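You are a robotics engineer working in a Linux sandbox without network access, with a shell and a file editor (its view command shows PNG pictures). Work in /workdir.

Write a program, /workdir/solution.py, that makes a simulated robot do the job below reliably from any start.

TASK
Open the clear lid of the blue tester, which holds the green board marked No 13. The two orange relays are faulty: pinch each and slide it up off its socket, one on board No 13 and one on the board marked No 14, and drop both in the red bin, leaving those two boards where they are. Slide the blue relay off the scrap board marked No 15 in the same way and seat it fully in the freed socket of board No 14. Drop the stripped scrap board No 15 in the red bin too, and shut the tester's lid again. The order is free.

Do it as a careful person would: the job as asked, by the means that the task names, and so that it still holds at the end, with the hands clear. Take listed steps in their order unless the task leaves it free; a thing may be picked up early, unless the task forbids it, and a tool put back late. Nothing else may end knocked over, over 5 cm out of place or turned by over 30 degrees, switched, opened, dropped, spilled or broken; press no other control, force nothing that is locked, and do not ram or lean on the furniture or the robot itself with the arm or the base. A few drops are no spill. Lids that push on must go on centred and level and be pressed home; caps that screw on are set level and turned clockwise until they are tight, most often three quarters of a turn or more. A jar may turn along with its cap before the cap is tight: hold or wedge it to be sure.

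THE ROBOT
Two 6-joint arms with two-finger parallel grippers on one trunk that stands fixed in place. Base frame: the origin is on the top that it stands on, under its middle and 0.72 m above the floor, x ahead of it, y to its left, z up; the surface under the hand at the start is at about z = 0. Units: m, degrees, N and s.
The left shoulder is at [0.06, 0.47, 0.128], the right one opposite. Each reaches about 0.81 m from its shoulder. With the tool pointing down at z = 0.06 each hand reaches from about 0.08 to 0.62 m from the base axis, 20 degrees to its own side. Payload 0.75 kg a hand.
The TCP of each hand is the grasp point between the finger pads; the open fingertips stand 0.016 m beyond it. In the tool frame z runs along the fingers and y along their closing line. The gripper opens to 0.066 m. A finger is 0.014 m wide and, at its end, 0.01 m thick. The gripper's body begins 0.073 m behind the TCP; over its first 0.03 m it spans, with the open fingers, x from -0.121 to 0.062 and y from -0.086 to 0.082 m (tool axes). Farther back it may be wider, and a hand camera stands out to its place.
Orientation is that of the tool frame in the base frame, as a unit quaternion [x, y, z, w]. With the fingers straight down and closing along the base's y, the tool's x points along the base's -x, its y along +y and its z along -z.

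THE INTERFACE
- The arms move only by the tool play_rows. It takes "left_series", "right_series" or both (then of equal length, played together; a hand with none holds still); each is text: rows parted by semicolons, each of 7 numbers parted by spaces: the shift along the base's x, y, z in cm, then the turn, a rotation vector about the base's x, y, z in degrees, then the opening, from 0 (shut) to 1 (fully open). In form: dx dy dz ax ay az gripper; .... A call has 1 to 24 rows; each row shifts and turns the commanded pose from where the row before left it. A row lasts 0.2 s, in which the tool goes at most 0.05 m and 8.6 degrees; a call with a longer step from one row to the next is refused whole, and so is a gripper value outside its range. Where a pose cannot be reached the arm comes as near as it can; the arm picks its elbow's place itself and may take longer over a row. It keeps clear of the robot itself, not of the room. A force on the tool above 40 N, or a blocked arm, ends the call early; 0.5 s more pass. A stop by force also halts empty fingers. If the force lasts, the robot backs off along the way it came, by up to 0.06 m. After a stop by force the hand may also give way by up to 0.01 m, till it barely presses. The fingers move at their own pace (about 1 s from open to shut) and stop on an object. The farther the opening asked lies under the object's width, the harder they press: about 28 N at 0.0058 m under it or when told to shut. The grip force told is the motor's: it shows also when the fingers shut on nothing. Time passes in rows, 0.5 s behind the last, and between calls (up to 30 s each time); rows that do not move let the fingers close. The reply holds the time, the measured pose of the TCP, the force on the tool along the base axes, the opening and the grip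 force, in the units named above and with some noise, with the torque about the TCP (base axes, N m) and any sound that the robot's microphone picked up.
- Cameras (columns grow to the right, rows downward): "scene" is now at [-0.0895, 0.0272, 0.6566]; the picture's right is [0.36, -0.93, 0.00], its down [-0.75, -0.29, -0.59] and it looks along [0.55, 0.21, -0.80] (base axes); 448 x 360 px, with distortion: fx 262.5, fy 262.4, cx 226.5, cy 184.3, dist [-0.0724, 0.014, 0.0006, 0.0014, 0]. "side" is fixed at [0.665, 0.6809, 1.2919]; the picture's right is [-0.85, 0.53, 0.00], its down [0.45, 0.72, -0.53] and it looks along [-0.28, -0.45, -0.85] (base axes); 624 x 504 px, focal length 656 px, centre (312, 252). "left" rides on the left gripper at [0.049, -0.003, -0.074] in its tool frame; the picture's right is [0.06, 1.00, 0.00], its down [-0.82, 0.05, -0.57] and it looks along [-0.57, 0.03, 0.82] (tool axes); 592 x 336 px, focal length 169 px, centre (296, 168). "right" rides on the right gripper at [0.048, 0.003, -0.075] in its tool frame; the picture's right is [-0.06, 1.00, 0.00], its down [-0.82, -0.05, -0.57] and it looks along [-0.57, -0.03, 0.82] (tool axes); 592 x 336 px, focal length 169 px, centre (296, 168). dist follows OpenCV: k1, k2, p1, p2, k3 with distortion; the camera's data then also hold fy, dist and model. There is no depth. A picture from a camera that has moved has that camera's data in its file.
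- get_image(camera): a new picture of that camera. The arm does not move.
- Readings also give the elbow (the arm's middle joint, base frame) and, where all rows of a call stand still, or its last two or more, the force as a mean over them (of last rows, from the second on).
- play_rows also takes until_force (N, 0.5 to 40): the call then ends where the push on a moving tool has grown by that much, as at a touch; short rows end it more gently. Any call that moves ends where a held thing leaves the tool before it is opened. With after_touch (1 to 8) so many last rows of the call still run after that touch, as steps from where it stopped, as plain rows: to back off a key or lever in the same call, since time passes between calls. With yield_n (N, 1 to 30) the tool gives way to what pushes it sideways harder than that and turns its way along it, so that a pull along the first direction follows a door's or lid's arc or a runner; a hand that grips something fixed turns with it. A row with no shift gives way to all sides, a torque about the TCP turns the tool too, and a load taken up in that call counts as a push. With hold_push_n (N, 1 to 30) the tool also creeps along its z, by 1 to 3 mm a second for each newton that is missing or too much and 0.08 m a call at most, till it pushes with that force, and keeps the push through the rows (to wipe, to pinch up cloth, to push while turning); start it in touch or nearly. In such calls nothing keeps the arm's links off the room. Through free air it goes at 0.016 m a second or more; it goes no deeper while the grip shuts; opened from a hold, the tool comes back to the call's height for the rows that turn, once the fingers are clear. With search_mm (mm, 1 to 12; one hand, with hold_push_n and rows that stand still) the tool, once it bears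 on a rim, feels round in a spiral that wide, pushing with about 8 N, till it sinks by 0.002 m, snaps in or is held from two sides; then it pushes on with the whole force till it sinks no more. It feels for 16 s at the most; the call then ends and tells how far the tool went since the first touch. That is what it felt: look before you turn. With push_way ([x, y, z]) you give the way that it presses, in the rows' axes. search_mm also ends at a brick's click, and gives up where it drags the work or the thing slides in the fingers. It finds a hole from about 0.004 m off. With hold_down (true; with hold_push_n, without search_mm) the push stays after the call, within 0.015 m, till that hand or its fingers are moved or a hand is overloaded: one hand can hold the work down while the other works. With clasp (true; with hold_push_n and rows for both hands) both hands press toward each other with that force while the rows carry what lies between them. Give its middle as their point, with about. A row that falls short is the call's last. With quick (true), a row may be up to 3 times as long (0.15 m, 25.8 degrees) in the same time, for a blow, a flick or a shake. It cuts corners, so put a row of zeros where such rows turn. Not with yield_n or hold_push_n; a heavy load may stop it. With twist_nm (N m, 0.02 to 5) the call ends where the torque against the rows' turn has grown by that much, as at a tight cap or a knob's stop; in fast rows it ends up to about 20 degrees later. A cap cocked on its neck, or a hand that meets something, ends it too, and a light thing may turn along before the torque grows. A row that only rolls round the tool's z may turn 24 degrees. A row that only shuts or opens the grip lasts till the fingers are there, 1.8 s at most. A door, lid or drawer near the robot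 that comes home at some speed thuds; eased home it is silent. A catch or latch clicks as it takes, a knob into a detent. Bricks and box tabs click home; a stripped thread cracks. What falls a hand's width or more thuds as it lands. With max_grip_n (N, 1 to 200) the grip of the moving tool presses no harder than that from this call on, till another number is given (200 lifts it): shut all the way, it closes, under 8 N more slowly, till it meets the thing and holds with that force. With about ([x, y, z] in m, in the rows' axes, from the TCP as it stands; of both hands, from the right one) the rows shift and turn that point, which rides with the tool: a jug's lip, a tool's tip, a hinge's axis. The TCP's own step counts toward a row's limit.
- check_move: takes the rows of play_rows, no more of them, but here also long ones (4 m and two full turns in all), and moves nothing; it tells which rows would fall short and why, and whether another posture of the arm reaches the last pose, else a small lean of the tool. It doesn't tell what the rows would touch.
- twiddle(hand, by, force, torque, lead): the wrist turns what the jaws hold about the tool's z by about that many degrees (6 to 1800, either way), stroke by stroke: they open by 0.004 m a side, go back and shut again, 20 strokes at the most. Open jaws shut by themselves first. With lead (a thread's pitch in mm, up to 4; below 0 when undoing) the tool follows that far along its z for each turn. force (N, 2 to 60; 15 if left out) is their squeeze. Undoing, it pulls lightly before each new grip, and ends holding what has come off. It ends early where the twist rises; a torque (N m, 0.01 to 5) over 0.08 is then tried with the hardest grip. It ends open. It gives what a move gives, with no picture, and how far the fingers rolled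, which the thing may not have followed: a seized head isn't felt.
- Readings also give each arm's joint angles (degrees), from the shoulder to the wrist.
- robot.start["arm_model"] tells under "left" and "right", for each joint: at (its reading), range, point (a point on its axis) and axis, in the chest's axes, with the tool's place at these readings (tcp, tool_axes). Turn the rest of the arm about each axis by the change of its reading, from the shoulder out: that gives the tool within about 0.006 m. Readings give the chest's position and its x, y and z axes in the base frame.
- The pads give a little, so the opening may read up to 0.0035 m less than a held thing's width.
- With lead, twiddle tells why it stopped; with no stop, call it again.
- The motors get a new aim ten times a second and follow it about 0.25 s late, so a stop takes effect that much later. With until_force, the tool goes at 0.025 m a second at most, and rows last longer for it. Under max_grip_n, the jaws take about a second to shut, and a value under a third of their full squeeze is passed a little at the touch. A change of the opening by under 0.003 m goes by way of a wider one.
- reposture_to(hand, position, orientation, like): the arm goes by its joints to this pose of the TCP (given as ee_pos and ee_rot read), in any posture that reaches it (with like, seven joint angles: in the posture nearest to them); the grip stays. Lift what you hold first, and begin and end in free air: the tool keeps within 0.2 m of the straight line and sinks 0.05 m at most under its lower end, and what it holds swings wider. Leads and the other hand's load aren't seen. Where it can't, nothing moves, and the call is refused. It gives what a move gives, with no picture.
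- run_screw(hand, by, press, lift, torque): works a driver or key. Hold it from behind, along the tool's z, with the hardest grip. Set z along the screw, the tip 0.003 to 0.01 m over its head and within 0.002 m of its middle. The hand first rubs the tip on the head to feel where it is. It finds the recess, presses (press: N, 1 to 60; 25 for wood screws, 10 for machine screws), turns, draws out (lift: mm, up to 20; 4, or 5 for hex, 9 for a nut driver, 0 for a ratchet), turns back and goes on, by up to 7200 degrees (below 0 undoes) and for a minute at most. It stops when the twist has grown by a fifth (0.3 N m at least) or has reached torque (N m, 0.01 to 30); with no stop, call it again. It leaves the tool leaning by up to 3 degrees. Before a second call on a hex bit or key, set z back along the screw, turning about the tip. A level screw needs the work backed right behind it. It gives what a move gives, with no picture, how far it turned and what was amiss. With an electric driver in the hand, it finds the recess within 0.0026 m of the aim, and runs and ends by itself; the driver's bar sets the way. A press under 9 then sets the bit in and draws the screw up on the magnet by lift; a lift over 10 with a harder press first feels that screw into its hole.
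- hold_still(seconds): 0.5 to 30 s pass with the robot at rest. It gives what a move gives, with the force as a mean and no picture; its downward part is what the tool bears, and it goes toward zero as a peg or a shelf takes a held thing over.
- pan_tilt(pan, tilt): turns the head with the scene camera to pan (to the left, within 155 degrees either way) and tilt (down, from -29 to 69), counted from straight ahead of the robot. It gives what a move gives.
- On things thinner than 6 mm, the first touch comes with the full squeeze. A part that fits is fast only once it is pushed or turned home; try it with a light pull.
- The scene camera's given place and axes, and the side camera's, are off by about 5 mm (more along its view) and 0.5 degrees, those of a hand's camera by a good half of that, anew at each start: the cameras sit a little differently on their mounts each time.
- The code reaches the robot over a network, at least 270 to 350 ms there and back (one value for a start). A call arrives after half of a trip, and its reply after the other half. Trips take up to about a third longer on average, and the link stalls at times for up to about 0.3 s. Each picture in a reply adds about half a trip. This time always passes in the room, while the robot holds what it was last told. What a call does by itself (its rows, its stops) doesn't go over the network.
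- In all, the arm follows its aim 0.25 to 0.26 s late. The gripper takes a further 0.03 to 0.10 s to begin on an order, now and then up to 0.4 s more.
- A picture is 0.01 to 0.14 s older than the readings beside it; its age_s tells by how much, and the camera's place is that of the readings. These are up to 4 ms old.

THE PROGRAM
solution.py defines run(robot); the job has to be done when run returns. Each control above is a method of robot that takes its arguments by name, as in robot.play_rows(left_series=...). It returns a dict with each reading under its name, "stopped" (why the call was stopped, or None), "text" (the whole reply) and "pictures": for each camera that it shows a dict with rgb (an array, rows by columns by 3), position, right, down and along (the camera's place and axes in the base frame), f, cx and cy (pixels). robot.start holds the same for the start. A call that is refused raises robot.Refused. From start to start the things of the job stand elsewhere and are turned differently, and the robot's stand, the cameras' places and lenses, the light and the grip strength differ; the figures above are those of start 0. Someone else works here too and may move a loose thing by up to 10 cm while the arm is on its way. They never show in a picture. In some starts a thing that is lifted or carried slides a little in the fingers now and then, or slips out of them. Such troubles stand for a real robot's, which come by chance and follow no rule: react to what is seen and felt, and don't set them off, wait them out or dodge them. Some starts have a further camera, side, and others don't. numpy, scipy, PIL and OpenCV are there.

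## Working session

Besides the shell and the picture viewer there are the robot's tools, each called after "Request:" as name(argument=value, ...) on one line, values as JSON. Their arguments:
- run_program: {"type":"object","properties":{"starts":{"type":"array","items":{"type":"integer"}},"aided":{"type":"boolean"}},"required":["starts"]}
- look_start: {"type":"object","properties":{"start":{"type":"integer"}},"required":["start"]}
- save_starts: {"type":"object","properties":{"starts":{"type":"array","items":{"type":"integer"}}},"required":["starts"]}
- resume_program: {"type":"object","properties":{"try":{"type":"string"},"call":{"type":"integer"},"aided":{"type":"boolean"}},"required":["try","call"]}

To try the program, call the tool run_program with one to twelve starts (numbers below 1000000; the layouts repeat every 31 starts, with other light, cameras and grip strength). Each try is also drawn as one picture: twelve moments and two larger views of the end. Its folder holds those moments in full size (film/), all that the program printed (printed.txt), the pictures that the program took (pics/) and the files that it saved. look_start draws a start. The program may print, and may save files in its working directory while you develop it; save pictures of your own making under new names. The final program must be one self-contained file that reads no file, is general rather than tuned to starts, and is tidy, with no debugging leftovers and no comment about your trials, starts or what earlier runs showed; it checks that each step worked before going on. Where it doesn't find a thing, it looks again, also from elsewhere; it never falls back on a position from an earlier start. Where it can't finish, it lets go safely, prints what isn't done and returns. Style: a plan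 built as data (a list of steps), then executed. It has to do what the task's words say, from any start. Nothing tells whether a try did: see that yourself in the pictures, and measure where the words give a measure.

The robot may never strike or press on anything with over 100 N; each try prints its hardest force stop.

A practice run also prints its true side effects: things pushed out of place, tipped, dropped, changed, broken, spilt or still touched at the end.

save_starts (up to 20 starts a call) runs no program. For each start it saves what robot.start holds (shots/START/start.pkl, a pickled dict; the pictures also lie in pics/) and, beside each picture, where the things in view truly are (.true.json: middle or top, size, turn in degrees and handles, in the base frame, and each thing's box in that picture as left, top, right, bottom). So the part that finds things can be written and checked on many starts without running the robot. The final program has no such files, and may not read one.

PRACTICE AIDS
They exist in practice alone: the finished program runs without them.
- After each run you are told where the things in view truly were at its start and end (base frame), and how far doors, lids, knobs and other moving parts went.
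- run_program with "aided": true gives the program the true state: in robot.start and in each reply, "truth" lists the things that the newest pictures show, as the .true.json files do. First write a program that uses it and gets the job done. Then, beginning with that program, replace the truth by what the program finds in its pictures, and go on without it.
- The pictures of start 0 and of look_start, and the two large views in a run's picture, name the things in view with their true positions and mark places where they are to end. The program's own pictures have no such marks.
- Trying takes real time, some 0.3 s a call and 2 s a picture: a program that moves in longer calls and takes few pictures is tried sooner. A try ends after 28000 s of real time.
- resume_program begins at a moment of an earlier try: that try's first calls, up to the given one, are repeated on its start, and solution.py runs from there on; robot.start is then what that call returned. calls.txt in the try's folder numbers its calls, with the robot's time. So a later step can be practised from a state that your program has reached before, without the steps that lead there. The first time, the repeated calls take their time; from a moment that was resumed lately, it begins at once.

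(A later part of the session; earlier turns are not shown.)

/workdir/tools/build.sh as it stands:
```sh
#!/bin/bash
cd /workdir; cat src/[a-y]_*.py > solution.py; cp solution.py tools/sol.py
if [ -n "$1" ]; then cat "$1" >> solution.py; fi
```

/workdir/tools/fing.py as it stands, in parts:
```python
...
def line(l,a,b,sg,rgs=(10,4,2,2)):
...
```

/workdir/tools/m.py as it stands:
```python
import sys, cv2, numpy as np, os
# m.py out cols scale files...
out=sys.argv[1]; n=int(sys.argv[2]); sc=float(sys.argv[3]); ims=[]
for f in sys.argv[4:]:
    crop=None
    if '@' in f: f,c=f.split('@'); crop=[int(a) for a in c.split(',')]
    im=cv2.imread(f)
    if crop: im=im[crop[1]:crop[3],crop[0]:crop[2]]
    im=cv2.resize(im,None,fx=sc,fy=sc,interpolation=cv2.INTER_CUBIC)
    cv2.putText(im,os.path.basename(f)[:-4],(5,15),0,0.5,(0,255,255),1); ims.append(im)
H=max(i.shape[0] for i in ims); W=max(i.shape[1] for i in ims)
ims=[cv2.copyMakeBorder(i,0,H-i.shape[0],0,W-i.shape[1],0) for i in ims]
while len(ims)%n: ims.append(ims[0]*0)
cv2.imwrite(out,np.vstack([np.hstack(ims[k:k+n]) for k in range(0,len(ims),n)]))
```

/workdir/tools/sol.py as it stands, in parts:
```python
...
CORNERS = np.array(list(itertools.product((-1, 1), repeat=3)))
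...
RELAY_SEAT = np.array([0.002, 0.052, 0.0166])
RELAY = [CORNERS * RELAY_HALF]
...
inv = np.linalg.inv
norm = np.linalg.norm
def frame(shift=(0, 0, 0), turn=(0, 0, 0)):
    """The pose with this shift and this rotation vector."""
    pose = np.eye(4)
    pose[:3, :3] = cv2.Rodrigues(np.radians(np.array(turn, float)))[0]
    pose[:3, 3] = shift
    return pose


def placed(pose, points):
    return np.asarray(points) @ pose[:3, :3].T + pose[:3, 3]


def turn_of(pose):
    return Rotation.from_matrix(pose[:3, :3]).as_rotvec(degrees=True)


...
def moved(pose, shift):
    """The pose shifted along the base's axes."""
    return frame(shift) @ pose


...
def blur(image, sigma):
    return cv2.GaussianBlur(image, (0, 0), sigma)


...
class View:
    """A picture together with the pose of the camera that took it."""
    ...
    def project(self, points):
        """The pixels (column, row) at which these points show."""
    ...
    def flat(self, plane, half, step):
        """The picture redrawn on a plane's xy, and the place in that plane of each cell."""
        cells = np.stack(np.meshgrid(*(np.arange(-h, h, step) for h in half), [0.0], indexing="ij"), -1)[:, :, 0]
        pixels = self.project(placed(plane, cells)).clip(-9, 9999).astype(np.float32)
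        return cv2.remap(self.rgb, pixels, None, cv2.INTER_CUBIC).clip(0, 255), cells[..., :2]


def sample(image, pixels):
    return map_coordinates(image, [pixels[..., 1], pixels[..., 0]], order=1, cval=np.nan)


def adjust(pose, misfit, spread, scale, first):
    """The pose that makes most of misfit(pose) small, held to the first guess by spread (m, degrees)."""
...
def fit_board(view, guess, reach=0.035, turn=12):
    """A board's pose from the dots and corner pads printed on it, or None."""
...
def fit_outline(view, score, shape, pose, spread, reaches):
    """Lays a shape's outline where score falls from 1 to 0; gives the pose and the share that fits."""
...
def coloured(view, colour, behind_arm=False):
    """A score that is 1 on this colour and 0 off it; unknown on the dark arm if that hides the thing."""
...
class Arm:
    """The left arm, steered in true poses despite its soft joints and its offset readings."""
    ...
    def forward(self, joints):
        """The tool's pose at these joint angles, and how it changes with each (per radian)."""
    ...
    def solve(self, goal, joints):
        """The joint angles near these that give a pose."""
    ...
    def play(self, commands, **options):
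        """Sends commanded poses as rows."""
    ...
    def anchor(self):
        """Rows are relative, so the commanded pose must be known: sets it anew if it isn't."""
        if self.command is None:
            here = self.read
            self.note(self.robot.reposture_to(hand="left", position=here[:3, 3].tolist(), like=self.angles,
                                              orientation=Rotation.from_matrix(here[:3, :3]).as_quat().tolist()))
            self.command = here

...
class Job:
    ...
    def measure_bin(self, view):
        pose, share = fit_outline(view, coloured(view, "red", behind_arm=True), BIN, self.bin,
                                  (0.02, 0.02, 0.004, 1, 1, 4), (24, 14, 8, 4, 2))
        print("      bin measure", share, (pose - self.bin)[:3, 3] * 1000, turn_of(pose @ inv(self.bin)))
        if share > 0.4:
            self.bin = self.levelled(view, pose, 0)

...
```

```bash
cd /workdir; grep -n -A9 "foot 0.0085 \[ 0.2 -0.2" runs/008_start1/printed.txt | sed 's/array//g' | cut -c1-170 | head -12; grep -n "foot 0.02" runs/008_start1/printed.txt | head -2; sed -n '/foot 0.02 \[-0.5/,+2p' runs/008_start1/printed.txt | cut -c1-100
cat > src/z_exp.py <<'E'

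import pickle
def run(robot):
    arm=Arm(robot); arm.jaws=0.0
    arm.anchor()
    log=[]
    c=arm.solve(arm.read, np.array(arm.angles)[arm.real])
    print(c, robot.start["arm_model"]["left"]["range"])
    for j,d,n in ((0,0.05,10),(1,0.15,12),(2,0.1,12),(3,0.1,8),(4,0.1,8),(5,0.1,8)):
        for s,m in ((-1,n),(1,2*n),(-1,n)):
            for k in range(m):
                c=c.copy(); c[j]+=s*d
                arm.play([arm.forward(c)[0]])
                log.append((j,c,arm.read.copy(),np.array(arm.angles)[arm.real],arm.solve(arm.read,c)))
    pickle.dump(log,open('log.pkl','wb'))
E
tools/build.sh src/z_exp.py
```

```text
121:      foot 0.0085 [ 0.2 -0.2  8.1] 0.26983184181509495
122-   t297 #126 to [227.3 152.4  30.3] err [ 0.6 -0.9  2.5] [-0.6 -0.1 -0.2] op 31.0 [ 0.22  0.11 -0.44 -0.03  0.22  0.29  0.03 -2.   -0.78 -0.32  0.12 -0.21]
123-   t300 #127 to [227.3 152.4  24.3] err [ 1.1 -2.9  7.8] [-1.3 -0.4  0.1] op 31.0 [ 0.22  0.11 -0.44 -0.03  0.22  0.29  0.03 -2.   -0.78 -0.32  0.12 -0.21]
124-      #128 sight 14 69 (([ 0.1, -0.1, -0.2]), ([-0.1,  0. ,  0. ])) 
125-      relay 0.8 [-0.1  0.1  0.3] [ 0.1  1.2 -0.1]
126-      seated [ 1.4 -3.1  5.2] [-1.   0.7  0. ]
127-   t304 #129 to [227.3 152.4  39.1] err [-0.8  0.6 -0.1] [-0.3 -0.2  0.2] op 31.0 [ 0.22  0.11 -0.44 -0.03  0.64  0.29  0.03 -1.75 -1.19 -0.32  0.12 -0.5 ]
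128-      #130 sight 14 70 (([ 0. , -0.3,  0.1]), ([ 0.1, -0. ,  0. ])) 
129-      relay 0.79 [-0.2  0.1  0.4] [-0.   1.1  0.1]
130-      foot 0.02 [-1.3  0.7 12.4] 1.3539590555020493
102:      foot 0.02 [ 1.5 -0.1 36.1] 1.6271156008203989
106:      foot 0.02 [-0.5 -0.  19.7] 0.5948922670035648
      foot 0.02 [-0.5 -0.  19.7] 0.5948922670035648
      #117 sight 14 72 (array([ 0.1, -0.1, -0. ]), array([ 0., -0.,  0.])) 
      relay 0.75 [ 0. -0. -0.] [-0.1  0.1  0. ]
```

Request:
resume_program(try="008_start1", call=117)

```text
start 1: the program ran to its end; ended at 520 s after 233 calls; force stops 0; side effects: blue relay is still touched; picture: runs/009_start1/film.png
truly, at the start (base frame, m): tester lid middle [0.386, 0.37, 0.089], turned to -0.0 degrees (shut 0.0, open 85.0); relay middle [0.392, 0.422, 0.069], turned -90.0 degrees; reject bin middle [0.335, -0.09, 0.063], turned 100.0 degrees; relay middle [0.222, 0.152, 0.017], turned -90.0 degrees; relay middle [0.382, 0.152, 0.017], turned -90.0 degrees; relay socket of board No 14 top [0.222, 0.152, 0.002], turned -90.0 degrees; circuit board middle [0.38, 0.1, 0.01], turned -90.0 degrees; lid middle [0.43, -0.52, 0.236], turned -90.0 degrees; deionised water bottle middle [0.43, -0.52, 0.122], turned -90.0 degrees; tester power switch middle [0.267, 0.285, 0.071], turned to 0.0 degrees (shut 0.0, open 90.0); tester start button middle [0.267, 0.335, 0.061], slid to -0.0 (shut 0.0, open 0.004); circuit board middle [0.39, 0.37, 0.062], turned -90.0 degrees; board tester middle [0.355, 0.37, 0.035], turned -90.0 degrees; antistatic brush middle [0.27, -0.55, 0.018], turned -90.0 degrees; spare gripper jaw middle [0.26, -0.46, 0.006], turned -90.0 degrees; stock bin middle [0.315, -0.295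, 0.063], turned -90.0 degrees
truly, at the end (base frame, m): tester lid middle [0.386, 0.37, 0.089], turned to -0.0 degrees (shut 0.0, open 85.0); relay middle [0.3, -0.069, 0.019], turned 81.0 degrees; reject bin middle [0.335, -0.091, 0.063], turned 100.0 degrees; relay middle [0.333, -0.112, 0.029], turned 127.0 degrees; relay middle [0.22, 0.154, 0.031], turned -90.0 degrees; relay socket of board No 14 top [0.222, 0.152, 0.002], turned -90.0 degrees; circuit board middle [0.38, 0.1, 0.01], turned -90.0 degrees; circuit board middle [0.22, 0.1, 0.01], turned -90.0 degrees; tester power switch middle [0.267, 0.285, 0.071], turned to 0.0 degrees (shut 0.0, open 90.0); lid middle [0.43, -0.52, 0.236], turned -90.0 degrees; tester start button middle [0.267, 0.335, 0.061], slid to -0.0 (shut 0.0, open 0.004); board tester middle [0.355, 0.37, 0.035], turned -90.0 degrees; deionised water bottle middle [0.43, -0.52, 0.122], turned -90.0 degrees; circuit board middle [0.391, 0.37, 0.062], turned -91.0 degrees; board tester cord middle [0.513, 0.148, 0.009]; antistatic brush middle [0.27, -0.55, 0.018], turned -90.0 degrees
truly, parts that move: tester lid turns from 0 (shut) to 85 (open) degrees: -0 at the start, -0 to 85 on the way, -0 at the end; tester power switch turns from 0 (shut) to 90 (open) degrees: 0 at the start, 0 to 0 on the way, 0 at the end; tester start button slides from 0 (shut) to 4 (open) mm: -0 at the start, -0 to -0 on the way, -0 at the end
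[ 64.18456098   9.45136105 114.86349706  -4.13905997  54.94626168
  65.00585836] [[-175.0, 175.0], [-104.0, 70.0], [0.0, 0.0], [2.0, 178.0], [-175.0, 175.0], [-105.0, 126.0], [-175.0, 175.0]]
```

```bash
cd /workdir; cat > tools/hy.py <<'E'
import pickle,numpy as np,cv2,sys
L=pickle.load(open(sys.argv[1],'rb'))
c=np.array([l[1] for l in L]); q=np.array([l[4] for l in L]); r=np.array([l[3] for l in L]); P=np.array([l[2][:3,3] for l in L])
im=np.full((1000,1400,3),255,np.uint8)
for j in range(6):
    y0=80+j*165; 
    for arr,col in ((c,(0,0,0)),(q,(0,0,255)),(r,(255,0,0))):
        v=arr[:,j]-c[0,j]
        pts=np.int32(np.c_[10+np.arange(len(v))*5.9, y0-v*(40 if j==1 else 70)])
        cv2.polylines(im,[pts],False,col,1,cv2.LINE_AA)
    cv2.putText(im,f"j{j+1}",(5,y0-50),0,0.6,(0,0,0))
cv2.imwrite('view/a.png',im)
E
python3 tools/hy.py runs/009_start1/log.pkl
```

```text
(no output)
```

View /workdir/view/a.png

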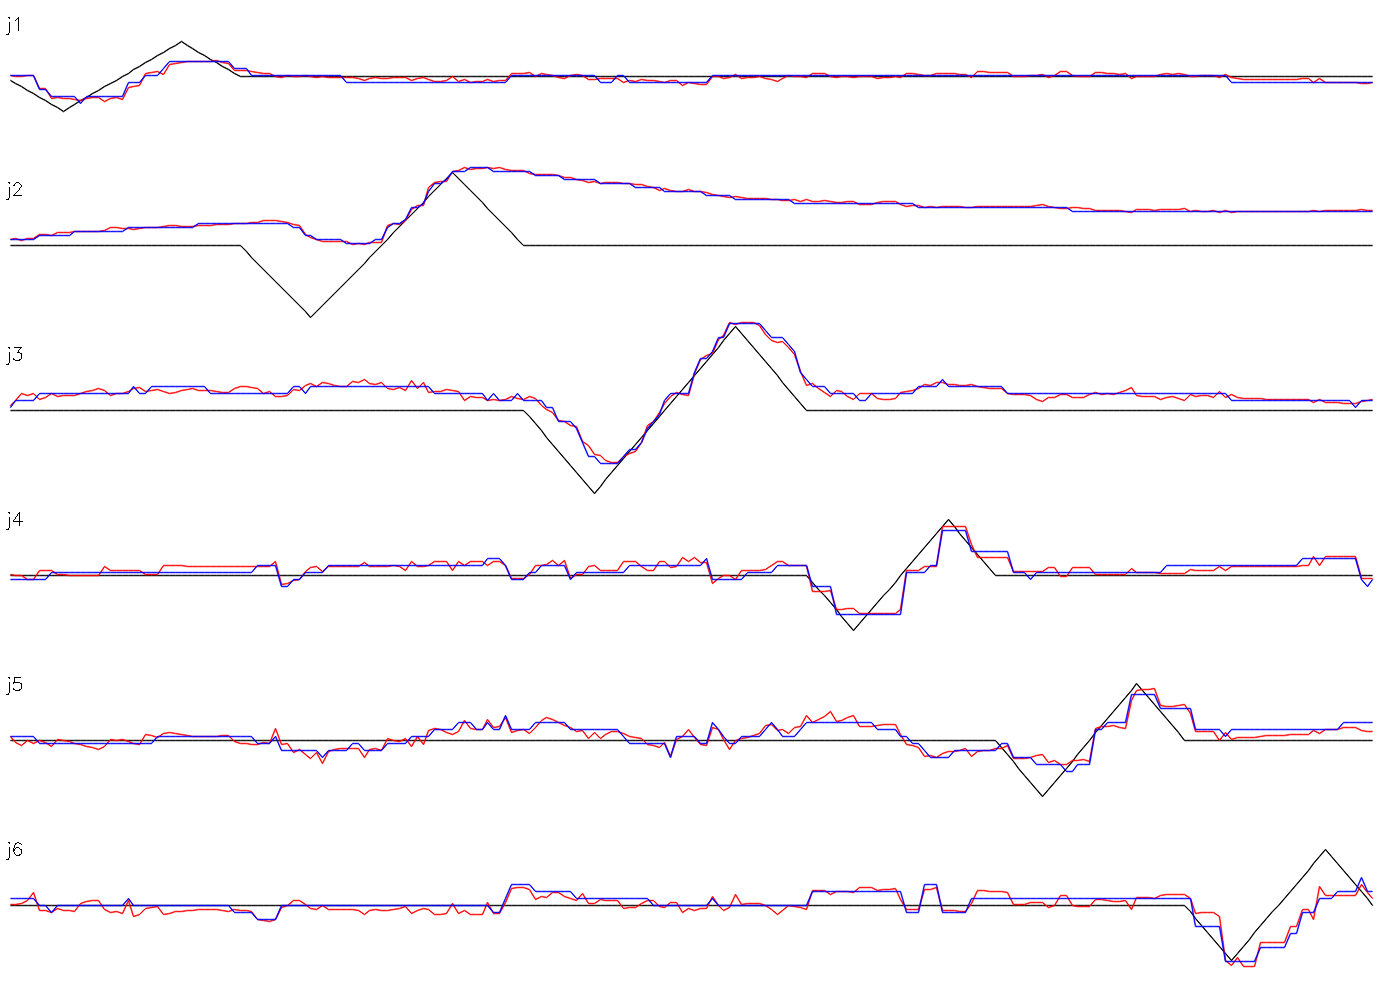

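```bash
cd /workdir; cat > src/z_exp.py <<'E'

import pickle
def glide2(self, goal, jig, gain, step=0.004, hold=1):
    self.anchor()
    here = self.read
    path = [self.solve(here, np.array(self.angles)[self.real])]
    shift, turn = (goal - here)[:3, 3], turn_of(goal @ inv(here))
    count = int(max(norm(shift) / step, norm(turn) / min(6, 400 * step))) + 1
    for share in np.arange(1, count + 1) / count:
        pose = frame(here[:3, 3] + share * shift, share * turn) @ moved(here, -here[:3, 3])
        path.append(self.solve(pose, path[-1]))
    ways = np.clip(np.diff(path, axis=0) / 0.03, -1, 1)
    middle, half = self.lead.mean(0), (self.lead[0] - self.lead[1]) / 2
    last = path[-1] + ways[-1] * half
    aims = [path[0] + ways[0] * half, *(path[1:] + ways * half), last - jig*np.eye(6)[5]*np.sign(ways[-1][5]+1e-9), *[last]*hold, path[-1]]
    self.play([self.forward(aim + middle)[0] for aim in aims])
    short = np.clip(path[-1] - self.solve(self.read, path[-1]), -0.6, 0.6)
    self.lead += gain * short * [ways[-1] == 1, ways[-1] == -1]
    self.lead = np.array([self.lead.max(0).clip(-0.8, 0.8), self.lead.min(0).clip(-3.5, 0.3)])
    return short, ways[-1]

def run(robot):
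    arm=Arm(robot); arm.jaws=0.0
    arm.anchor()
    home=moved(arm.read,(0,0,0.005)); out=[]
    lead0=arm.lead.copy()
    for jig,gain,hold in ((0,0.8,1),(0.9,0.8,2),(0.9,0.4,2),(0,0.4,2),(0.9,0.4,4)):
        rng=np.random.default_rng(0); arm.lead=lead0.copy(); E=[]; S=[]
        for k in range(36):
            goal=moved(home, rng.normal(0,1,3)*(0.001,0.001,0.002))
            s,w=glide2(arm,goal,jig,gain,hold=hold)
            E.append((arm.read-goal)[:3,3]*1000); S.append(s)
        E=np.array(E)[8:]; S=np.array(S)[8:]
        print(jig,gain,hold,'rms',np.sqrt((E**2).mean(0)).round(2),'max',np.abs(E).max(0).round(1),'joint',S.std(0).round(2)); print(arm.lead.round(2).ravel())
E
tools/build.sh src/z_exp.py
```

```text
(no output)
```

Request:
resume_program(try="008_start1", call=117)

```text
start 1: the program ran to its end; ended at 663 s after 181 calls; force stops 0; side effects: blue relay is still touched; picture: runs/010_start1/film.png
truly, at the start (base frame, m): tester lid middle [0.386, 0.37, 0.089], turned to -0.0 degrees (shut 0.0, open 85.0); relay middle [0.392, 0.422, 0.069], turned -90.0 degrees; reject bin middle [0.335, -0.09, 0.063], turned 100.0 degrees; relay middle [0.222, 0.152, 0.017], turned -90.0 degrees; relay middle [0.382, 0.152, 0.017], turned -90.0 degrees; relay socket of board No 14 top [0.222, 0.152, 0.002], turned -90.0 degrees; circuit board middle [0.38, 0.1, 0.01], turned -90.0 degrees; lid middle [0.43, -0.52, 0.236], turned -90.0 degrees; deionised water bottle middle [0.43, -0.52, 0.122], turned -90.0 degrees; tester power switch middle [0.267, 0.285, 0.071], turned to 0.0 degrees (shut 0.0, open 90.0); tester start button middle [0.267, 0.335, 0.061], slid to -0.0 (shut 0.0, open 0.004); circuit board middle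 [0.39, 0.37, 0.062], turned -90.0 degrees; board tester middle [0.355, 0.37, 0.035], turned -90.0 degrees; antistatic brush middle [0.27, -0.55, 0.018], turned -90.0 degrees; spare gripper jaw middle [0.26, -0.46, 0.006], turned -90.0 degrees; stock bin middle [0.315, -0.295, 0.063], turned -90.0 degrees
truly, at the end (base frame, m): tester lid middle [0.386, 0.37, 0.089], turned to -0.0 degrees (shut 0.0, open 85.0); relay middle [0.3, -0.069, 0.019], turned 81.0 degrees; reject bin middle [0.335, -0.091, 0.063], turned 100.0 degrees; relay middle [0.333, -0.112, 0.029], turned 127.0 degrees; relay middle [0.219, 0.15, 0.042], turned -90.0 degrees; relay socket of board No 14 top [0.222, 0.152, 0.002], turned -90.0 degrees; circuit board middle [0.38, 0.1, 0.01], turned -90.0 degrees; circuit board middle [0.22, 0.1, 0.01], turned -90.0 degrees; tester power switch middle [0.267, 0.285, 0.071], turned to 0.0 degrees (shut 0.0, open 90.0); lid middle [0.43, -0.52, 0.236], turned -90.0 degrees; tester start button middle [0.267, 0.335, 0.061], slid to -0.0 (shut 0.0, open 0.004); board tester middle [0.355, 0.37, 0.035], turned -90.0 degrees; deionised water bottle middle [0.43, -0.52, 0.122], turned -90.0 degrees; circuit board middle [0.391, 0.37, 0.062], turned -91.0 degrees; board tester cord middle [0.513, 0.148, 0.009]; antistatic brush middle [0.27, -0.55, 0.018], turned -90.0 degrees
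truly, parts that move: tester lid turns from 0 (shut) to 85 (open) degrees: -0 at the start, -0 to -0 on the way, -0 at the end; tester power switch turns from 0 (shut) to 90 (open) degrees: 0 at the start, 0 to 0 on the way, 0 at the end; tester start button slides from 0 (shut) to 4 (open) mm: -0 at the start, -0 to -0 on the way, -0 at the end
0 0.8 1 rms [0.63 0.81 0.63] max [1.4 2.  1.3] joint [0.12 0.1  0.17 0.15 0.16 0.19]
[ 0.   -0.01  0.04  0.19  0.22  0.   -0.14 -1.97 -0.85  0.04 -0.31 -0.4 ]
0.9 0.8 2 rms [0.54 0.57 0.5 ] max [1.1 1.4 1. ] joint [0.09 0.08 0.08 0.12 0.1  0.21]
[ 0.09 -0.05 -0.13  0.04  0.04  0.25 -0.18 -1.67 -0.73  0.   -0.25 -0.26]
0.9 0.4 2 rms [0.46 0.61 0.48] max [0.7 1.6 0.9] joint [0.11 0.09 0.12 0.13 0.12 0.22]
[-0.02  0.14 -0.14  0.16  0.1   0.28 -0.13 -1.62 -0.92 -0.04 -0.23 -0.36]
0 0.4 2 rms [0.5  0.68 0.57] max [1.3 1.5 1.4] joint [0.08 0.09 0.16 0.12 0.14 0.21]
[ 0.04  0.35 -0.26  0.26  0.02 -0.03 -0.32 -1.56 -0.96 -0.02 -0.37 -0.44]
0.9 0.4 4 rms [0.59 0.61 0.53] max [1.5 1.  1.5] joint [0.1  0.09 0.1  0.12 0.13 0.24]
[-0.04  0.21 -0.34  0.14  0.01  0.29 -0.28 -1.39 -0.93  0.07 -0.24 -0.41]
```

```bash
cd /workdir; grep -B4 "seated" runs/008_start1/printed.txt | grep -E " to |seated" | sed 's/array//g; s/ op \([0-9.]*\) \[.*/ op \1/' | cut -c1-150; python3 - <<'E'
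import glob,json
for s in (1,2):
    for f in sorted(glob.glob(f'runs/008_start{s}/pics/*_left.json')):
        j=json.load(open(f)); p=j['position']
        if p[2]<0.14 and abs(p[1]-0.152)<0.02: print(f[-13:-10],[round(x*1000) for x in p],end='; ')
    print()
print(j)
E
```

```text
   t297 #126 to [227.3 152.4  30.3] err [ 0.6 -0.9  2.5] [-0.6 -0.1 -0.2] op 31.0
   t300 #127 to [227.3 152.4  24.3] err [ 1.1 -2.9  7.8] [-1.3 -0.4  0.1] op 31.0
      seated [ 1.4 -3.1  5.2] [-1.   0.7  0. ]
   t318 #136 to [227.4 152.   29.9] err [-0.  -1.7  3.2] [-0.3 -0.3 -0.2] op 31.0
   t320 #137 to [227.4 152.   23.9] err [ 1.2 -3.3  7. ] [-1.2 -0.8 -0.3] op 31.0
      seated [ 1.3 -3.6  5.3] [-1.1  3.  -0.1]
   t347 #151 to [226.8 150.9  29.4] err [-0.8  0.5 -0.4] [-0.2  0.1 -0. ] op 31.0
   t350 #152 to [226.8 150.9  23.4] err [-0.5 -0.6  4.6] [-0.5 -0.1 -0.1] op 31.0
      seated [ 0.9 -0.4  2.1] [-1.   3.3 -0.3]
   t376 #165 to [226.8 148.7  29.3] err [-0.1 -0.5  0.2] [-0.1  0.2 -0. ] op 31.0
   t378 #166 to [226.8 148.7  23.3] err [ 0.6 -1.8  4.8] [-0.8 -0.1 -0.1] op 31.0
      seated [ 1.  -0.3  2.6] [-0.5  2.3  0. ]
092 [179, 151, 125]; 100 [180, 151, 100]; 106 [181, 152, 140]; 120 [339, 152, 127]; 128 [339, 150, 101]; 134 [339, 151, 138]; 136 [181, 150, 138]; 138 [174, 151, 119]; 139 [175, 151, 119]; 142 [174, 151, 107]; 148 [174, 152, 107]; 152 [175, 150, 103]; 154 [173, 153, 111]; 156 [172, 151, 118]; 157 [172, 151, 118]; 160 [172, 151, 106]; 163 [173, 150, 101]; 165 [172, 151, 110]; 168 [169, 150, 115]; 169 [169, 150, 115]; 176 [165, 150, 99]; 180 [166, 150, 93]; 182 [166, 149, 104]; 184 [166, 150, 112]; 185 [166, 149, 112]; 192 [162, 149, 96]; 195 [165, 147, 92]; 
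088 [176, 146, 125]; 091 [176, 146, 100]; 097 [176, 146, 138]; 111 [336, 145, 123]; 114 [336, 145, 101]; 120 [334, 146, 136]; 122 [177, 144, 138]; 125 [175, 145, 128]; 126 [175, 145, 128]; 133 [176, 146, 117]; 138 [167, 146, 112]; 145 [176, 145, 118]; 152 [175, 146, 116]; 159 [165, 145, 112]; 168 [178, 143, 111]; 170 [176, 146, 119]; 172 [171, 145, 126]; 173 [171, 145, 126]; 180 [175, 144, 117]; 186 [169, 146, 114]; 193 [173, 146, 116]; 200 [168, 146, 112]; 204 [173, 146, 115]; 213 [174, 144, 105]; 
{'position': [0.3335, 0.0555, 0.1189], 'right': [-0.9982, -0.047, -0.0384], 'down': [-0.0607, 0.804, 0.5916], 'along': [0.003, 0.5928, -0.8053], 'f': 169.2, 'cx': 296.0, 'cy': 168.0, 'age_s': 0.041}
```

```bash
cd /workdir; python3 tools/m.py view/a.png 3 4 runs/008_start1/pics/{128,134,136,142,152,195}_left.png@232,70,368,210
```

```text
(no output)
```

View /workdir/view/a.png

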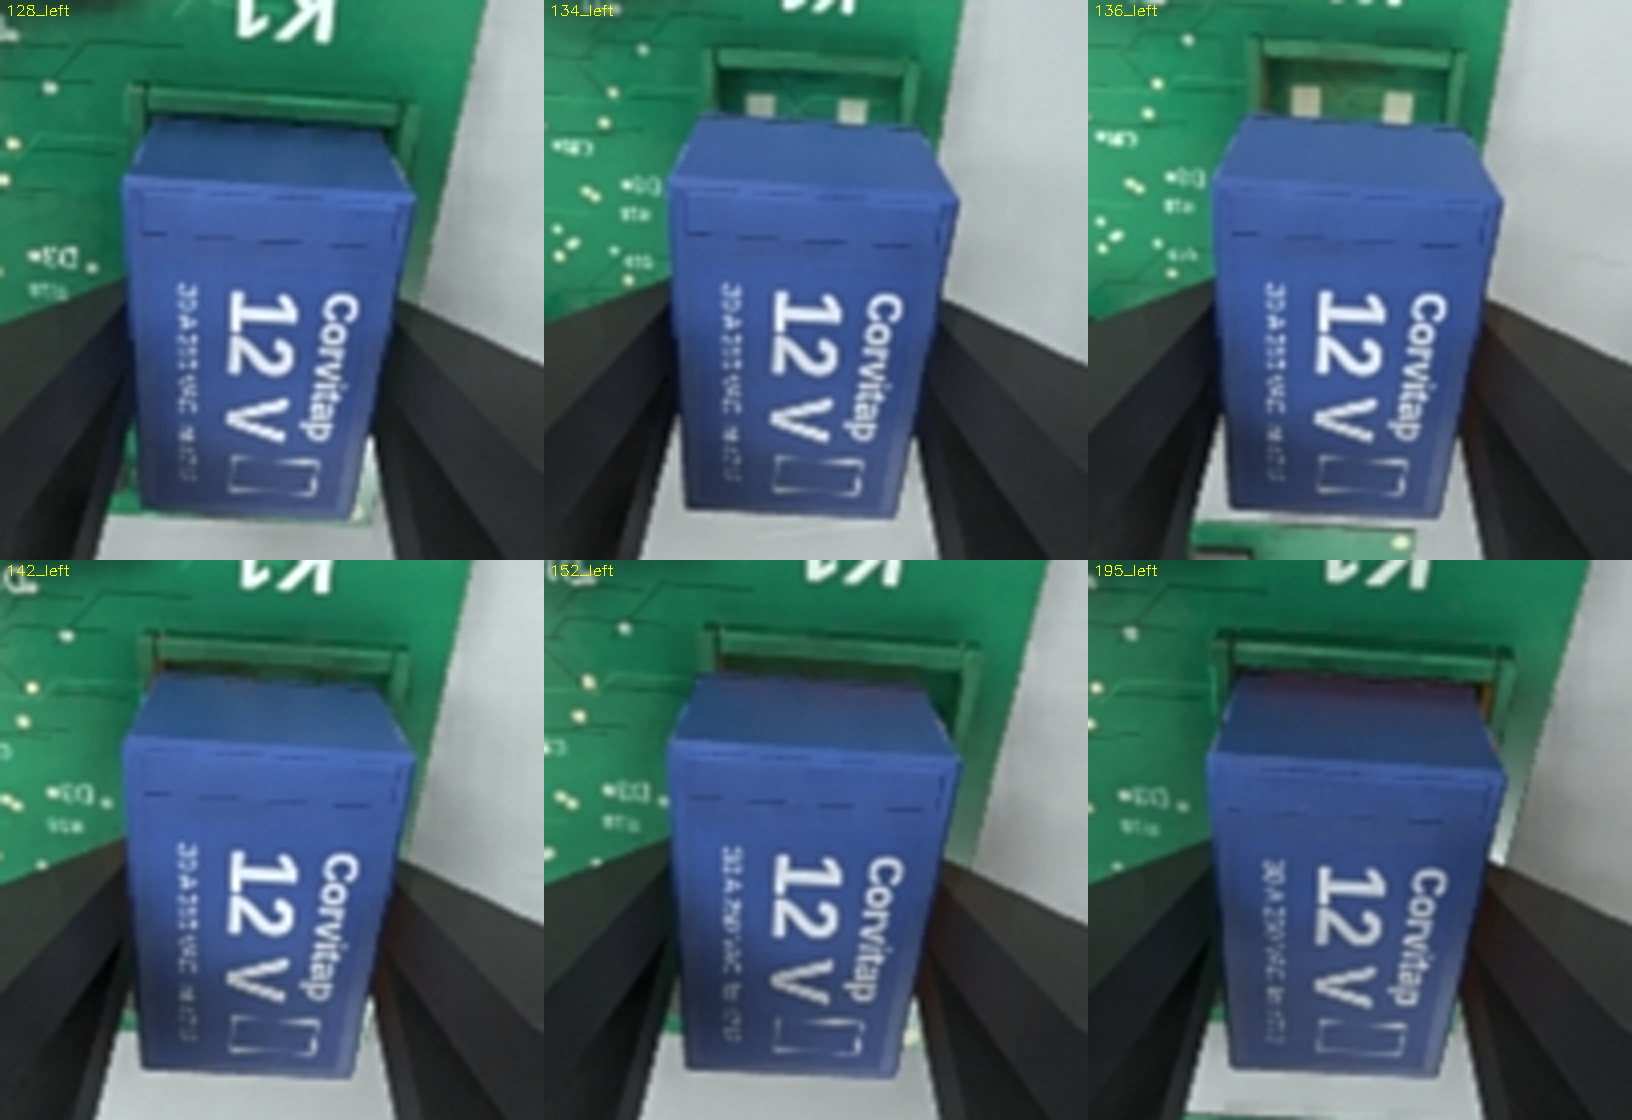

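```bash
cd /workdir; tools/build.sh; cat > tools/lib.py <<'E'
import sys,json,glob,cv2,numpy as np
sys.path.insert(0,'/workdir/tools')
from sol import *
np.set_printoptions(precision=1,suppress=True,linewidth=200)
def load(f):
    j=json.load(open(f[:-4]+'.json')); j['rgb']=cv2.imread(f)[...,::-1].copy(); return View(j)
def draw(view,solids,sc=3,col=(255,0,255),im=None):
    if im is None: im=cv2.resize(view.rgb[...,::-1].astype(np.uint8),None,fx=sc,fy=sc,interpolation=cv2.INTER_CUBIC)
    for s in solids:
        p=(view.project(s)+0.5)*sc-0.5
        for a in range(8):
            for b in (1,2,4):
                if not a&b: cv2.line(im,tuple(np.int32(p[a]*16)),tuple(np.int32(p[a|b]*16)),col,1,cv2.LINE_AA,4)
    return im
def box(lo,hi): lo=np.array(lo); hi=np.array(hi); return (lo+hi)/2+CORNERS*(hi-lo)/2
E
cat > tools/cr.py <<'E'
from lib import *
ims=[]
for f,Y in (('runs/008_start3/pics/079_left.png',0.47),('runs/008_start5/pics/052_left.png',0.42),('runs/008_start3/pics/041_left.png',0.47)):
    v=load(f); b=fit_board(v,frame((0.39,Y,0.052))); print(fit_board.count)
    row=[]
    for z in (0.006,0.014):
        im,c=v.flat(b@frame((0,0,z)),(0.085,0.105),0.0004)
        im=im[...,::-1].astype(np.uint8).copy()
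        for k in range(-8,9): cv2.line(im,(0,int((k*0.01+0.085)/0.0004)),(8,int((k*0.01+0.085)/0.0004)),(0,0,255))
        for x in (-0.06,-0.07,0.06,0.07): cv2.line(im,(0,int((x+0.085)/0.0004)),(999,int((x+0.085)/0.0004)),(255,0,255))
        for y in (-0.08,-0.09,0.08,0.09): cv2.line(im,(int((y+0.105)/0.0004),0),(int((y+0.105)/0.0004),999),(255,0,255))
        row.append(im)
    ims.append(np.vstack(row))
cv2.imwrite('view/a.png',np.hstack(ims))
E
python3 tools/cr.py
```

```text
66
74
58
```

View /workdir/view/a.png

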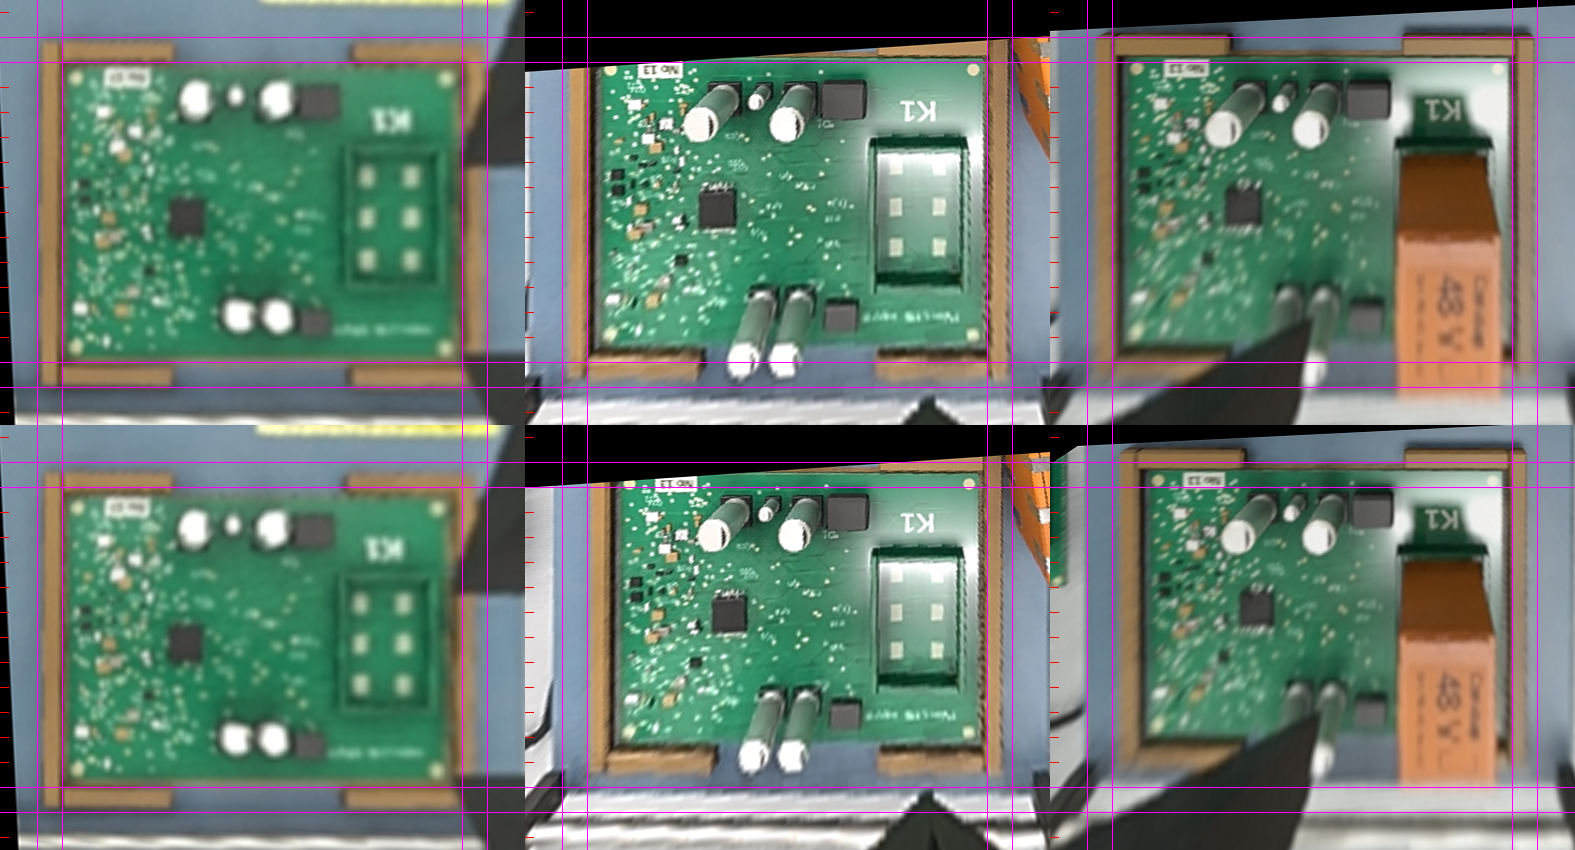

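```bash
cd /workdir; cat > tools/lab.py <<'E'
from lib import *
import time
TOP=float(sys.argv[1]) if len(sys.argv)>1 else 0.015
LABEL=np.stack(np.meshgrid(np.arange(-0.021,0.0211,0.0005),np.arange(-0.013,0.0131,0.0005),[TOP],indexing='ij'),-1)[:,:,0]
def label_of(view,relay):
    return np.nan_to_num(sample(view.ink, view.project(placed(relay,LABEL))))
def crisp(label,sigma):
    d=blur(label,sigma)-blur(label,3*sigma+2)
    return (d/(d.std()+1e-6))[::2,::2].ravel()
def fit_label(view,label,guess,spread=(0.005,0.003,0.005,3,10,3)):
    pose=guess
    for sigma in (4,2,1):
        ref=crisp(label,sigma)
        pose=adjust(pose,lambda p:crisp(label_of(view,p),sigma)-ref,spread,1.0,guess)
    return pose,(crisp(label_of(view,pose),1)*ref).mean()
for s in (1,2,4,7,8):
    Y={1:.1,2:.1,4:.2,7:.15,8:.2}[s]; print('start',s); label=None; n=0; rel=None
    for f in sorted(glob.glob(f'runs/008_start{s}/pics/*_left.png')):
        v=load(f); p=v.camera[:3,3]
        if p[2]>0.17 or abs(p[1]-Y-0.052)>0.02: continue
        v.ink=(v.rgb[...,0]/(v.rgb[...,2]+15)).astype(float)
        X=0.38 if p[0]>0.27 else 0.22
        if label is None and X==0.22: continue
        b=fit_board(v,frame((X,Y,0)))
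        if b is None: print(f,'no board'); continue
        n+=1
        if n==1: first=(v,b); label=0; continue
        if n==2:
            label=label_of(v,b@frame(RELAY_SEAT)); v,b=first
        if n<=3: guess=b@frame(RELAY_SEAT)
        else: guess=v.camera@rel
        o,sh=fit_outline(v,coloured(v,'blue'),RELAY,guess,(0.008,0.003,0.008,2,6,2),(16,10,5,2.5,2))
        if sh<0.5: o,sh=fit_outline(v,coloured(v,'blue'),RELAY,b@frame(RELAY_SEAT),(0.008,0.003,0.008,2,6,2),(16,10,5,2.5,2))
        t=time.time(); r,c=fit_label(v,label,o); t=time.time()-t
        rel=inv(v.camera)@r
        if n==3: rel0=rel
        d=inv(b@frame(RELAY_SEAT))@r; e=inv(r)@o; h=inv(rel0)@rel if n>=3 else d
        if s in(2,) and n<14 or n<6 or sh>0.93 : print(f[-12:-9],'%.2f %.2f'%(sh,c),'seat',d[:3,3]*1000,turn_of(d),'hand',h[:3,3]*1000,turn_of(h),'outl',e[:3,3]*1000,turn_of(e))
print(t)
E
python3 tools/lab.py
```

```text
start 1
120 0.98 0.96 seat [-0.1 -0.1  0.3] [-0.2 -0.1  0.1] hand [-0.1 -0.1  0.3] [-0.2 -0.1  0.1] outl [-0.4  0.2  0. ] [ 0.2 -2.1 -0.2]
128 0.72 0.96 seat [ 0.4 -0.6  0. ] [-0.3 -0.7  0.1] hand [0. 0. 0.] [-0.  0.  0.] outl [ 1.   0.5 -1.6] [0.8 5.1 0.2]
134 0.76 0.96 seat [ 0.  -0.6 37.8] [-0.1 -0.7 -0.2] hand [ 0. -0. -0.] [-0.1 -0.1  0. ] outl [ 0.6  0.5 -1.7] [0.7 3.  0.1]
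136 0.76 0.96 seat [ 1.4 -0.8 37.9] [-0.3 -0.6  0.1] hand [-0.  -0.1  0. ] [-0.2  0.   0. ] outl [ 0.8  0.6 -1.8] [0.8 3.3 0.2]
start 2
111 1.00 0.95 seat [-0.1  0.2  0.2] [ 0.9  0.  -0.1] hand [-0.1  0.2  0.2] [ 0.9  0.  -0.1] outl [ 0.7  0.  -3.1] [-0.7 -0.8  0.1]
114 0.67 0.96 seat [0.4 0.2 0.1] [-0.2 -0.4 -0.2] hand [0. 0. 0.] [ 0. -0. -0.] outl [ 1.3  0.6 -2.9] [1.2 4.2 0.8]
120 0.66 0.96 seat [-3.5  1.4 35.9] [-0.1 -0.  -0.5] hand [-0.  -0.1  0.1] [-0.2  0.  -0. ] outl [ 1.1  0.6 -3. ] [0.6 2.2 0.4]
122 0.78 0.96 seat [ 0.8 -1.  33.4] [ 1.  -2.6 -0.1] hand [-0.1  0.1 -3.7] [ 0.4 -2.3  0.1] outl [ 1.6  0.2 -3.7] [-0.5  2.3  0.2]
125 0.77 0.96 seat [-1.7 -0.1 23.3] [ 0.7 -2.5  0. ] hand [-0.   0.2 -3.8] [ 0.6 -2.4  0.1] outl [ 1.2 -0.  -3.3] [-0.5  2.2 -0.2]
126 0.78 0.96 seat [-1.6 -0.3 23.6] [ 0.6 -2.5  0. ] hand [-0.   0.1 -3.7] [ 0.5 -2.5  0.1] outl [ 1.2  0.1 -3.4] [-0.5  2.3  0.2]
133 0.73 0.96 seat [-0.2 -0.6 13. ] [ 0.6 -2.4 -0.4] hand [-0.   0.2 -3.8] [ 0.7 -2.4  0.1] outl [ 1.4 -0.2 -3.6] [-0.1  2.  -0.6]
138 0.81 0.96 seat [-2.7  1.3 11.1] [ 0.8 -7.3  0.5] hand [-0.   0.1 -3.8] [ 0.5 -2.3  0.1] outl [ 1.4  0.1 -3.3] [-0.5  2.   0.4]
145 0.78 0.96 seat [-0.8 -1.  13.1] [ 0.7 -2.1 -0.4] hand [-0.1  0.2 -3.7] [ 0.7 -2.4  0.1] outl [ 1.3 -0.2 -3.3] [-0.1  2.2 -0.9]
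152 0.76 0.96 seat [-0.7 -1.  12. ] [-0.3 -2.7  0.7] hand [-0.   0.1 -3.8] [ 0.5 -2.5  0.1] outl [ 2.1  0.  -3.7] [-0.5  7.3 -0.2]
159 0.81 0.96 seat [-3.3  0.2 11.5] [ 0.7 -7.6  0.3] hand [-0.1  0.2 -3.8] [ 0.6 -2.3  0.2] outl [ 1.3  0.1 -3.3] [-0.4  1.5  0.4]
168 0.71 0.96 seat [ 0.7 -4.2  6.4] [-0.6 -1.9 -0.7] hand [-0.1  0.1 -3.7] [ 0.5 -2.2  0.1] outl [ 1.9  0.1 -3.5] [ 0.4  5.7 -0.4]
217 1.00 0.97 seat [-1.2 -0.5  0.4] [ 0.3 -0.  -0.2] hand [  0.6   0.8 -44.4] [ 1.1  0.3 -0.2] outl [ 0.7  0.  -3. ] [-0.9 -4.9  0. ]
start 4
125 0.98 0.96 seat [-0.4 -0.1  0.6] [-0.5  0.5 -0.1] hand [-0.4 -0.1  0.6] [-0.5  0.5 -0.1] outl [-0.5  0.1  0.4] [ 0.1 -2.2 -0.1]
132 0.75 0.96 seat [-0.2  0.7  0.1] [-0.1 -0.1  0.4] hand [ 0.  0. -0.] [-0. -0. -0.] outl [ 0.7  0.4 -2.1] [ 0.1  1.3 -0.1]
138 0.76 0.96 seat [-0.3  0.4 38.8] [-0.2 -0.1  0.4] hand [-0. -0.  0.] [-0.2  0.1 -0. ] outl [ 0.6  0.5 -1.7] [ 0.7  1.  -0. ]
140 0.79 0.96 seat [-1.3  0.6 34.5] [0.  0.1 0.7] hand [-0.  0. -0.] [ 0.2 -0.   0. ] outl [ 0.6  0.5 -1.6] [0.6 1.1 0. ]
174 0.98 0.97 seat [-1.1  0.   0. ] [-0.5  0.1  0. ] hand [  0.6  -0.5 -40.7] [0.2 2.4 0.6] outl [-0.1  0.4 -0.8] [ 0.3 -5.7 -0.1]
start 7
126 0.99 0.96 seat [-0.3 -0.1  0.3] [-0.   0.6 -0.1] hand [-0.3 -0.1  0.3] [-0.   0.6 -0.1] outl [-0.1  0.2 -0.1] [ 0.5 -5.   0.1]
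132 0.69 0.96 seat [ 0.3  0.4 -0.3] [ 0.5 -0.4  0. ] hand [0. 0. 0.] [-0.  0. -0.] outl [ 1.3  0.2 -2.2] [-0.1  6.1  0.1]
137 0.75 0.96 seat [-0.5  1.4 38. ] [ 0.5 -0.5  0.1] hand [ 0.1  0.  -0.1] [ 0.1 -0.1  0.1] outl [ 0.6  0.2 -2. ] [-0.4  2.5  0.1]
140 0.75 0.96 seat [ 1.   0.9 35. ] [ 0.8 -0.4  0.3] hand [-0. -0.  0.] [-0.2 -0.1  0. ] outl [ 0.7  0.3 -2.2] [-0.1  2.2  0.2]
161 0.95 0.97 seat [-0.6 -0.2 -0.6] [-0.  -0.5 -0.1] hand [  0.2  -1.  -43.1] [-0.7  4.5  0.2] outl [-0.3  0.3 -1.4] [-0.3 -8.2 -0.1]
start 8
123 0.98 0.95 seat [-0.1 -0.1 -0.2] [-0.2  0.4 -0. ] hand [-0.1 -0.1 -0.2] [-0.2  0.4 -0. ] outl [ 0.3  0.4 -2. ] [-0.2  1.8 -0. ]
128 0.72 0.95 seat [ 0.3 -0.  -0. ] [ 0.3 -0.3  0.3] hand [0. 0. 0.] [-0.  0. -0.] outl [ 0.  -0.1 -1.1] [-1.7  3.2 -0. ]
134 0.65 0.95 seat [ 1.5 -1.1 37.3] [ 0.4 -0.1 -0. ] hand [ 0.   0.  -0.1] [ 0. -0.  0.] outl [ 0.3  0.5 -0.7] [0.5 1.1 0.1]
136 0.73 0.95 seat [ 1.8 -0.4 36.8] [ 0.8 -0.6  0.2] hand [-0.1  0.   0. ] [0.  0.1 0. ] outl [ 0.4  0.4 -0.7] [ 0.7  0.9 -0.1]
183 0.97 0.95 seat [-0.  -0.7 -0.3] [-0.  -0.4 -0.2] hand [  2.6  -1.4 -39.1] [ 0.   0.9 -0.2] outl [-0.3  0.4 -1. ] [ 0.2 -2.2  0.1]
0.1430034637451172
```

```bash
cd /workdir; for s in 1 2 4 7 8; do echo "== $s"; grep -E "bin measure|bin watch" runs/008_start$s/printed.txt | awk '{$1=$1};1' | sed -E 's/(\.[0-9]{2})[0-9]+/\1/' | paste -sd'|' | sed 's/|bin watch/ w/g; s/bin measure//g' | tr '|' '\n'; done
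cat > tools/cap.py <<'E'
from lib import *
ims=[]
fs=[f for f in sorted(glob.glob('runs/008_start4/pics/*_left.png')) if abs(load(f).camera[0,3]-0.335)<0.02 and load(f).camera[2,3]<0.17 and load(f).camera[1,3]>0.13]
print([f[-12:-9] for f in fs])
for f in (fs[0],fs[3],fs[4]):
    v=load(f); b=fit_board(v,frame((0.38,0.2,0))); print(fit_board.count)
    row=[]
    for z in (0.018,0.0236):
        im,c=v.flat(b@frame((0,0,z)),(0.06,0.05),0.00025)
        im=im[...,::-1].astype(np.uint8).copy()
        for k in range(-6,7): cv2.line(im,(0,int((k*0.01+0.06)/0.00025)),(999,int((k*0.01+0.06)/0.00025)),(255,0,255) if k else (0,0,255)); cv2.line(im,(int((k*0.01+0.05)/0.00025),0),(int((k*0.01+0.05)/0.00025),999),(255,0,255) if k else (0,0,255))
        row.append(im)
    ims.append(np.vstack(row))
cv2.imwrite('view/a.png',np.hstack(ims))
E
python3 tools/cap.py
```

```text
== 1
bin watch 1.09 [ 1.5 -7.8] w 1.30 [ 0.1 -0.1]
 0.41 [10.5 19.7 -2. ] [ 0.1 -0.7 -0.3]
 0.85 [-13.5 -0.9 0.3] [0.2 1.2 0.9] w 0.84 [-0.2 0.1] w 1.15 [0.1 0. ]
 0.47 [-0.3 1.5 -1.1] [ 0.1 -0.4 -1. ]
 0.88 [-5.4 -0.2 -0.1] [0.3 0.5 0.1] w 1.17 [-0.3 0.1] w 1.06 [-0.3 1.9]
== 2
bin watch 0.98 [-0.1 -0.2]
 0.38 [-8.7 -6.7 -2.7] [-0.2 0.1 -0.2]
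 1.01 [-4.4 -6.1 -2.2] [0.3 0.3 0.7] w 0.98 [0.1 0. ] w 0.95 [ 0.1 -0.2]
 0.22 [-16.4 2.6 -0.1] [ 0. 0.7 -0.9]
 0.94 [-6.9 1.9 0.1] [0. 0.5 0.7]
== 4
bin watch 0.92 [-0.4 -1.9]
 1.13 [-3. 3.7 -0.1] [ 0.9 -0.8 0.9]
 1.05 [ 0.3 -0.2 0.4] [0.4 0.1 0.2] w 0.87 [-0.1 -2.4] w 0.97 [-0.4 -3.1]
 0.55 [-1.1 0.7 -1.4] [ 0.2 0.6 -0.7]
 1.03 [ 0.1 0.3 -0.1] [ 0.1 -0.2 0.7] w 0.98 [-0. -3.1] w 0.64 [-0.3 -2.2]
== 7
bin watch 0.73 [0. 0.2]
 1.05 [14.6 -6.5 0.2] [-2.6 -2. -3.7]
 1.04 [-1.4 -0. 0.4] [-0.7 -0.2 -0. ] w 0.66 [0.3 0.6] w 0.77 [-0.2 -0.1]
 0.64 [ 2.9 -1.7 0.8] [-0.4 -1.1 -0.1]
 0.95 [ 3.4 -4.9 -2.1] [-0.6 2.7 -1.5] w 0.62 [0.3 0.2] w 0.65 [-0.4 -2.1]
== 8
bin watch 0.86 [ 0.2 -0.1]
 0.54 [ 2.8 -8.5 -0.5] [-1. 0.4 1.8]
 0.81 [ 5.2 3.6 -5.5] [-0.2 0.6 0.3] w 0.76 [-0. 0.4] w 0.88 [ 0.2 -0.1]
 0.48 [-13.5 -3.1 0.5] [ 0. -0.1 -0.9]
 0.76 [15.8 3.1 -9.5] [-1.3 2.9 -0.7] w 0.83 [-0. -0.4] w 0.75 [ 0.5 -0.1]
['120', '125', '132', '138', '178', '180']
73
65
61
```

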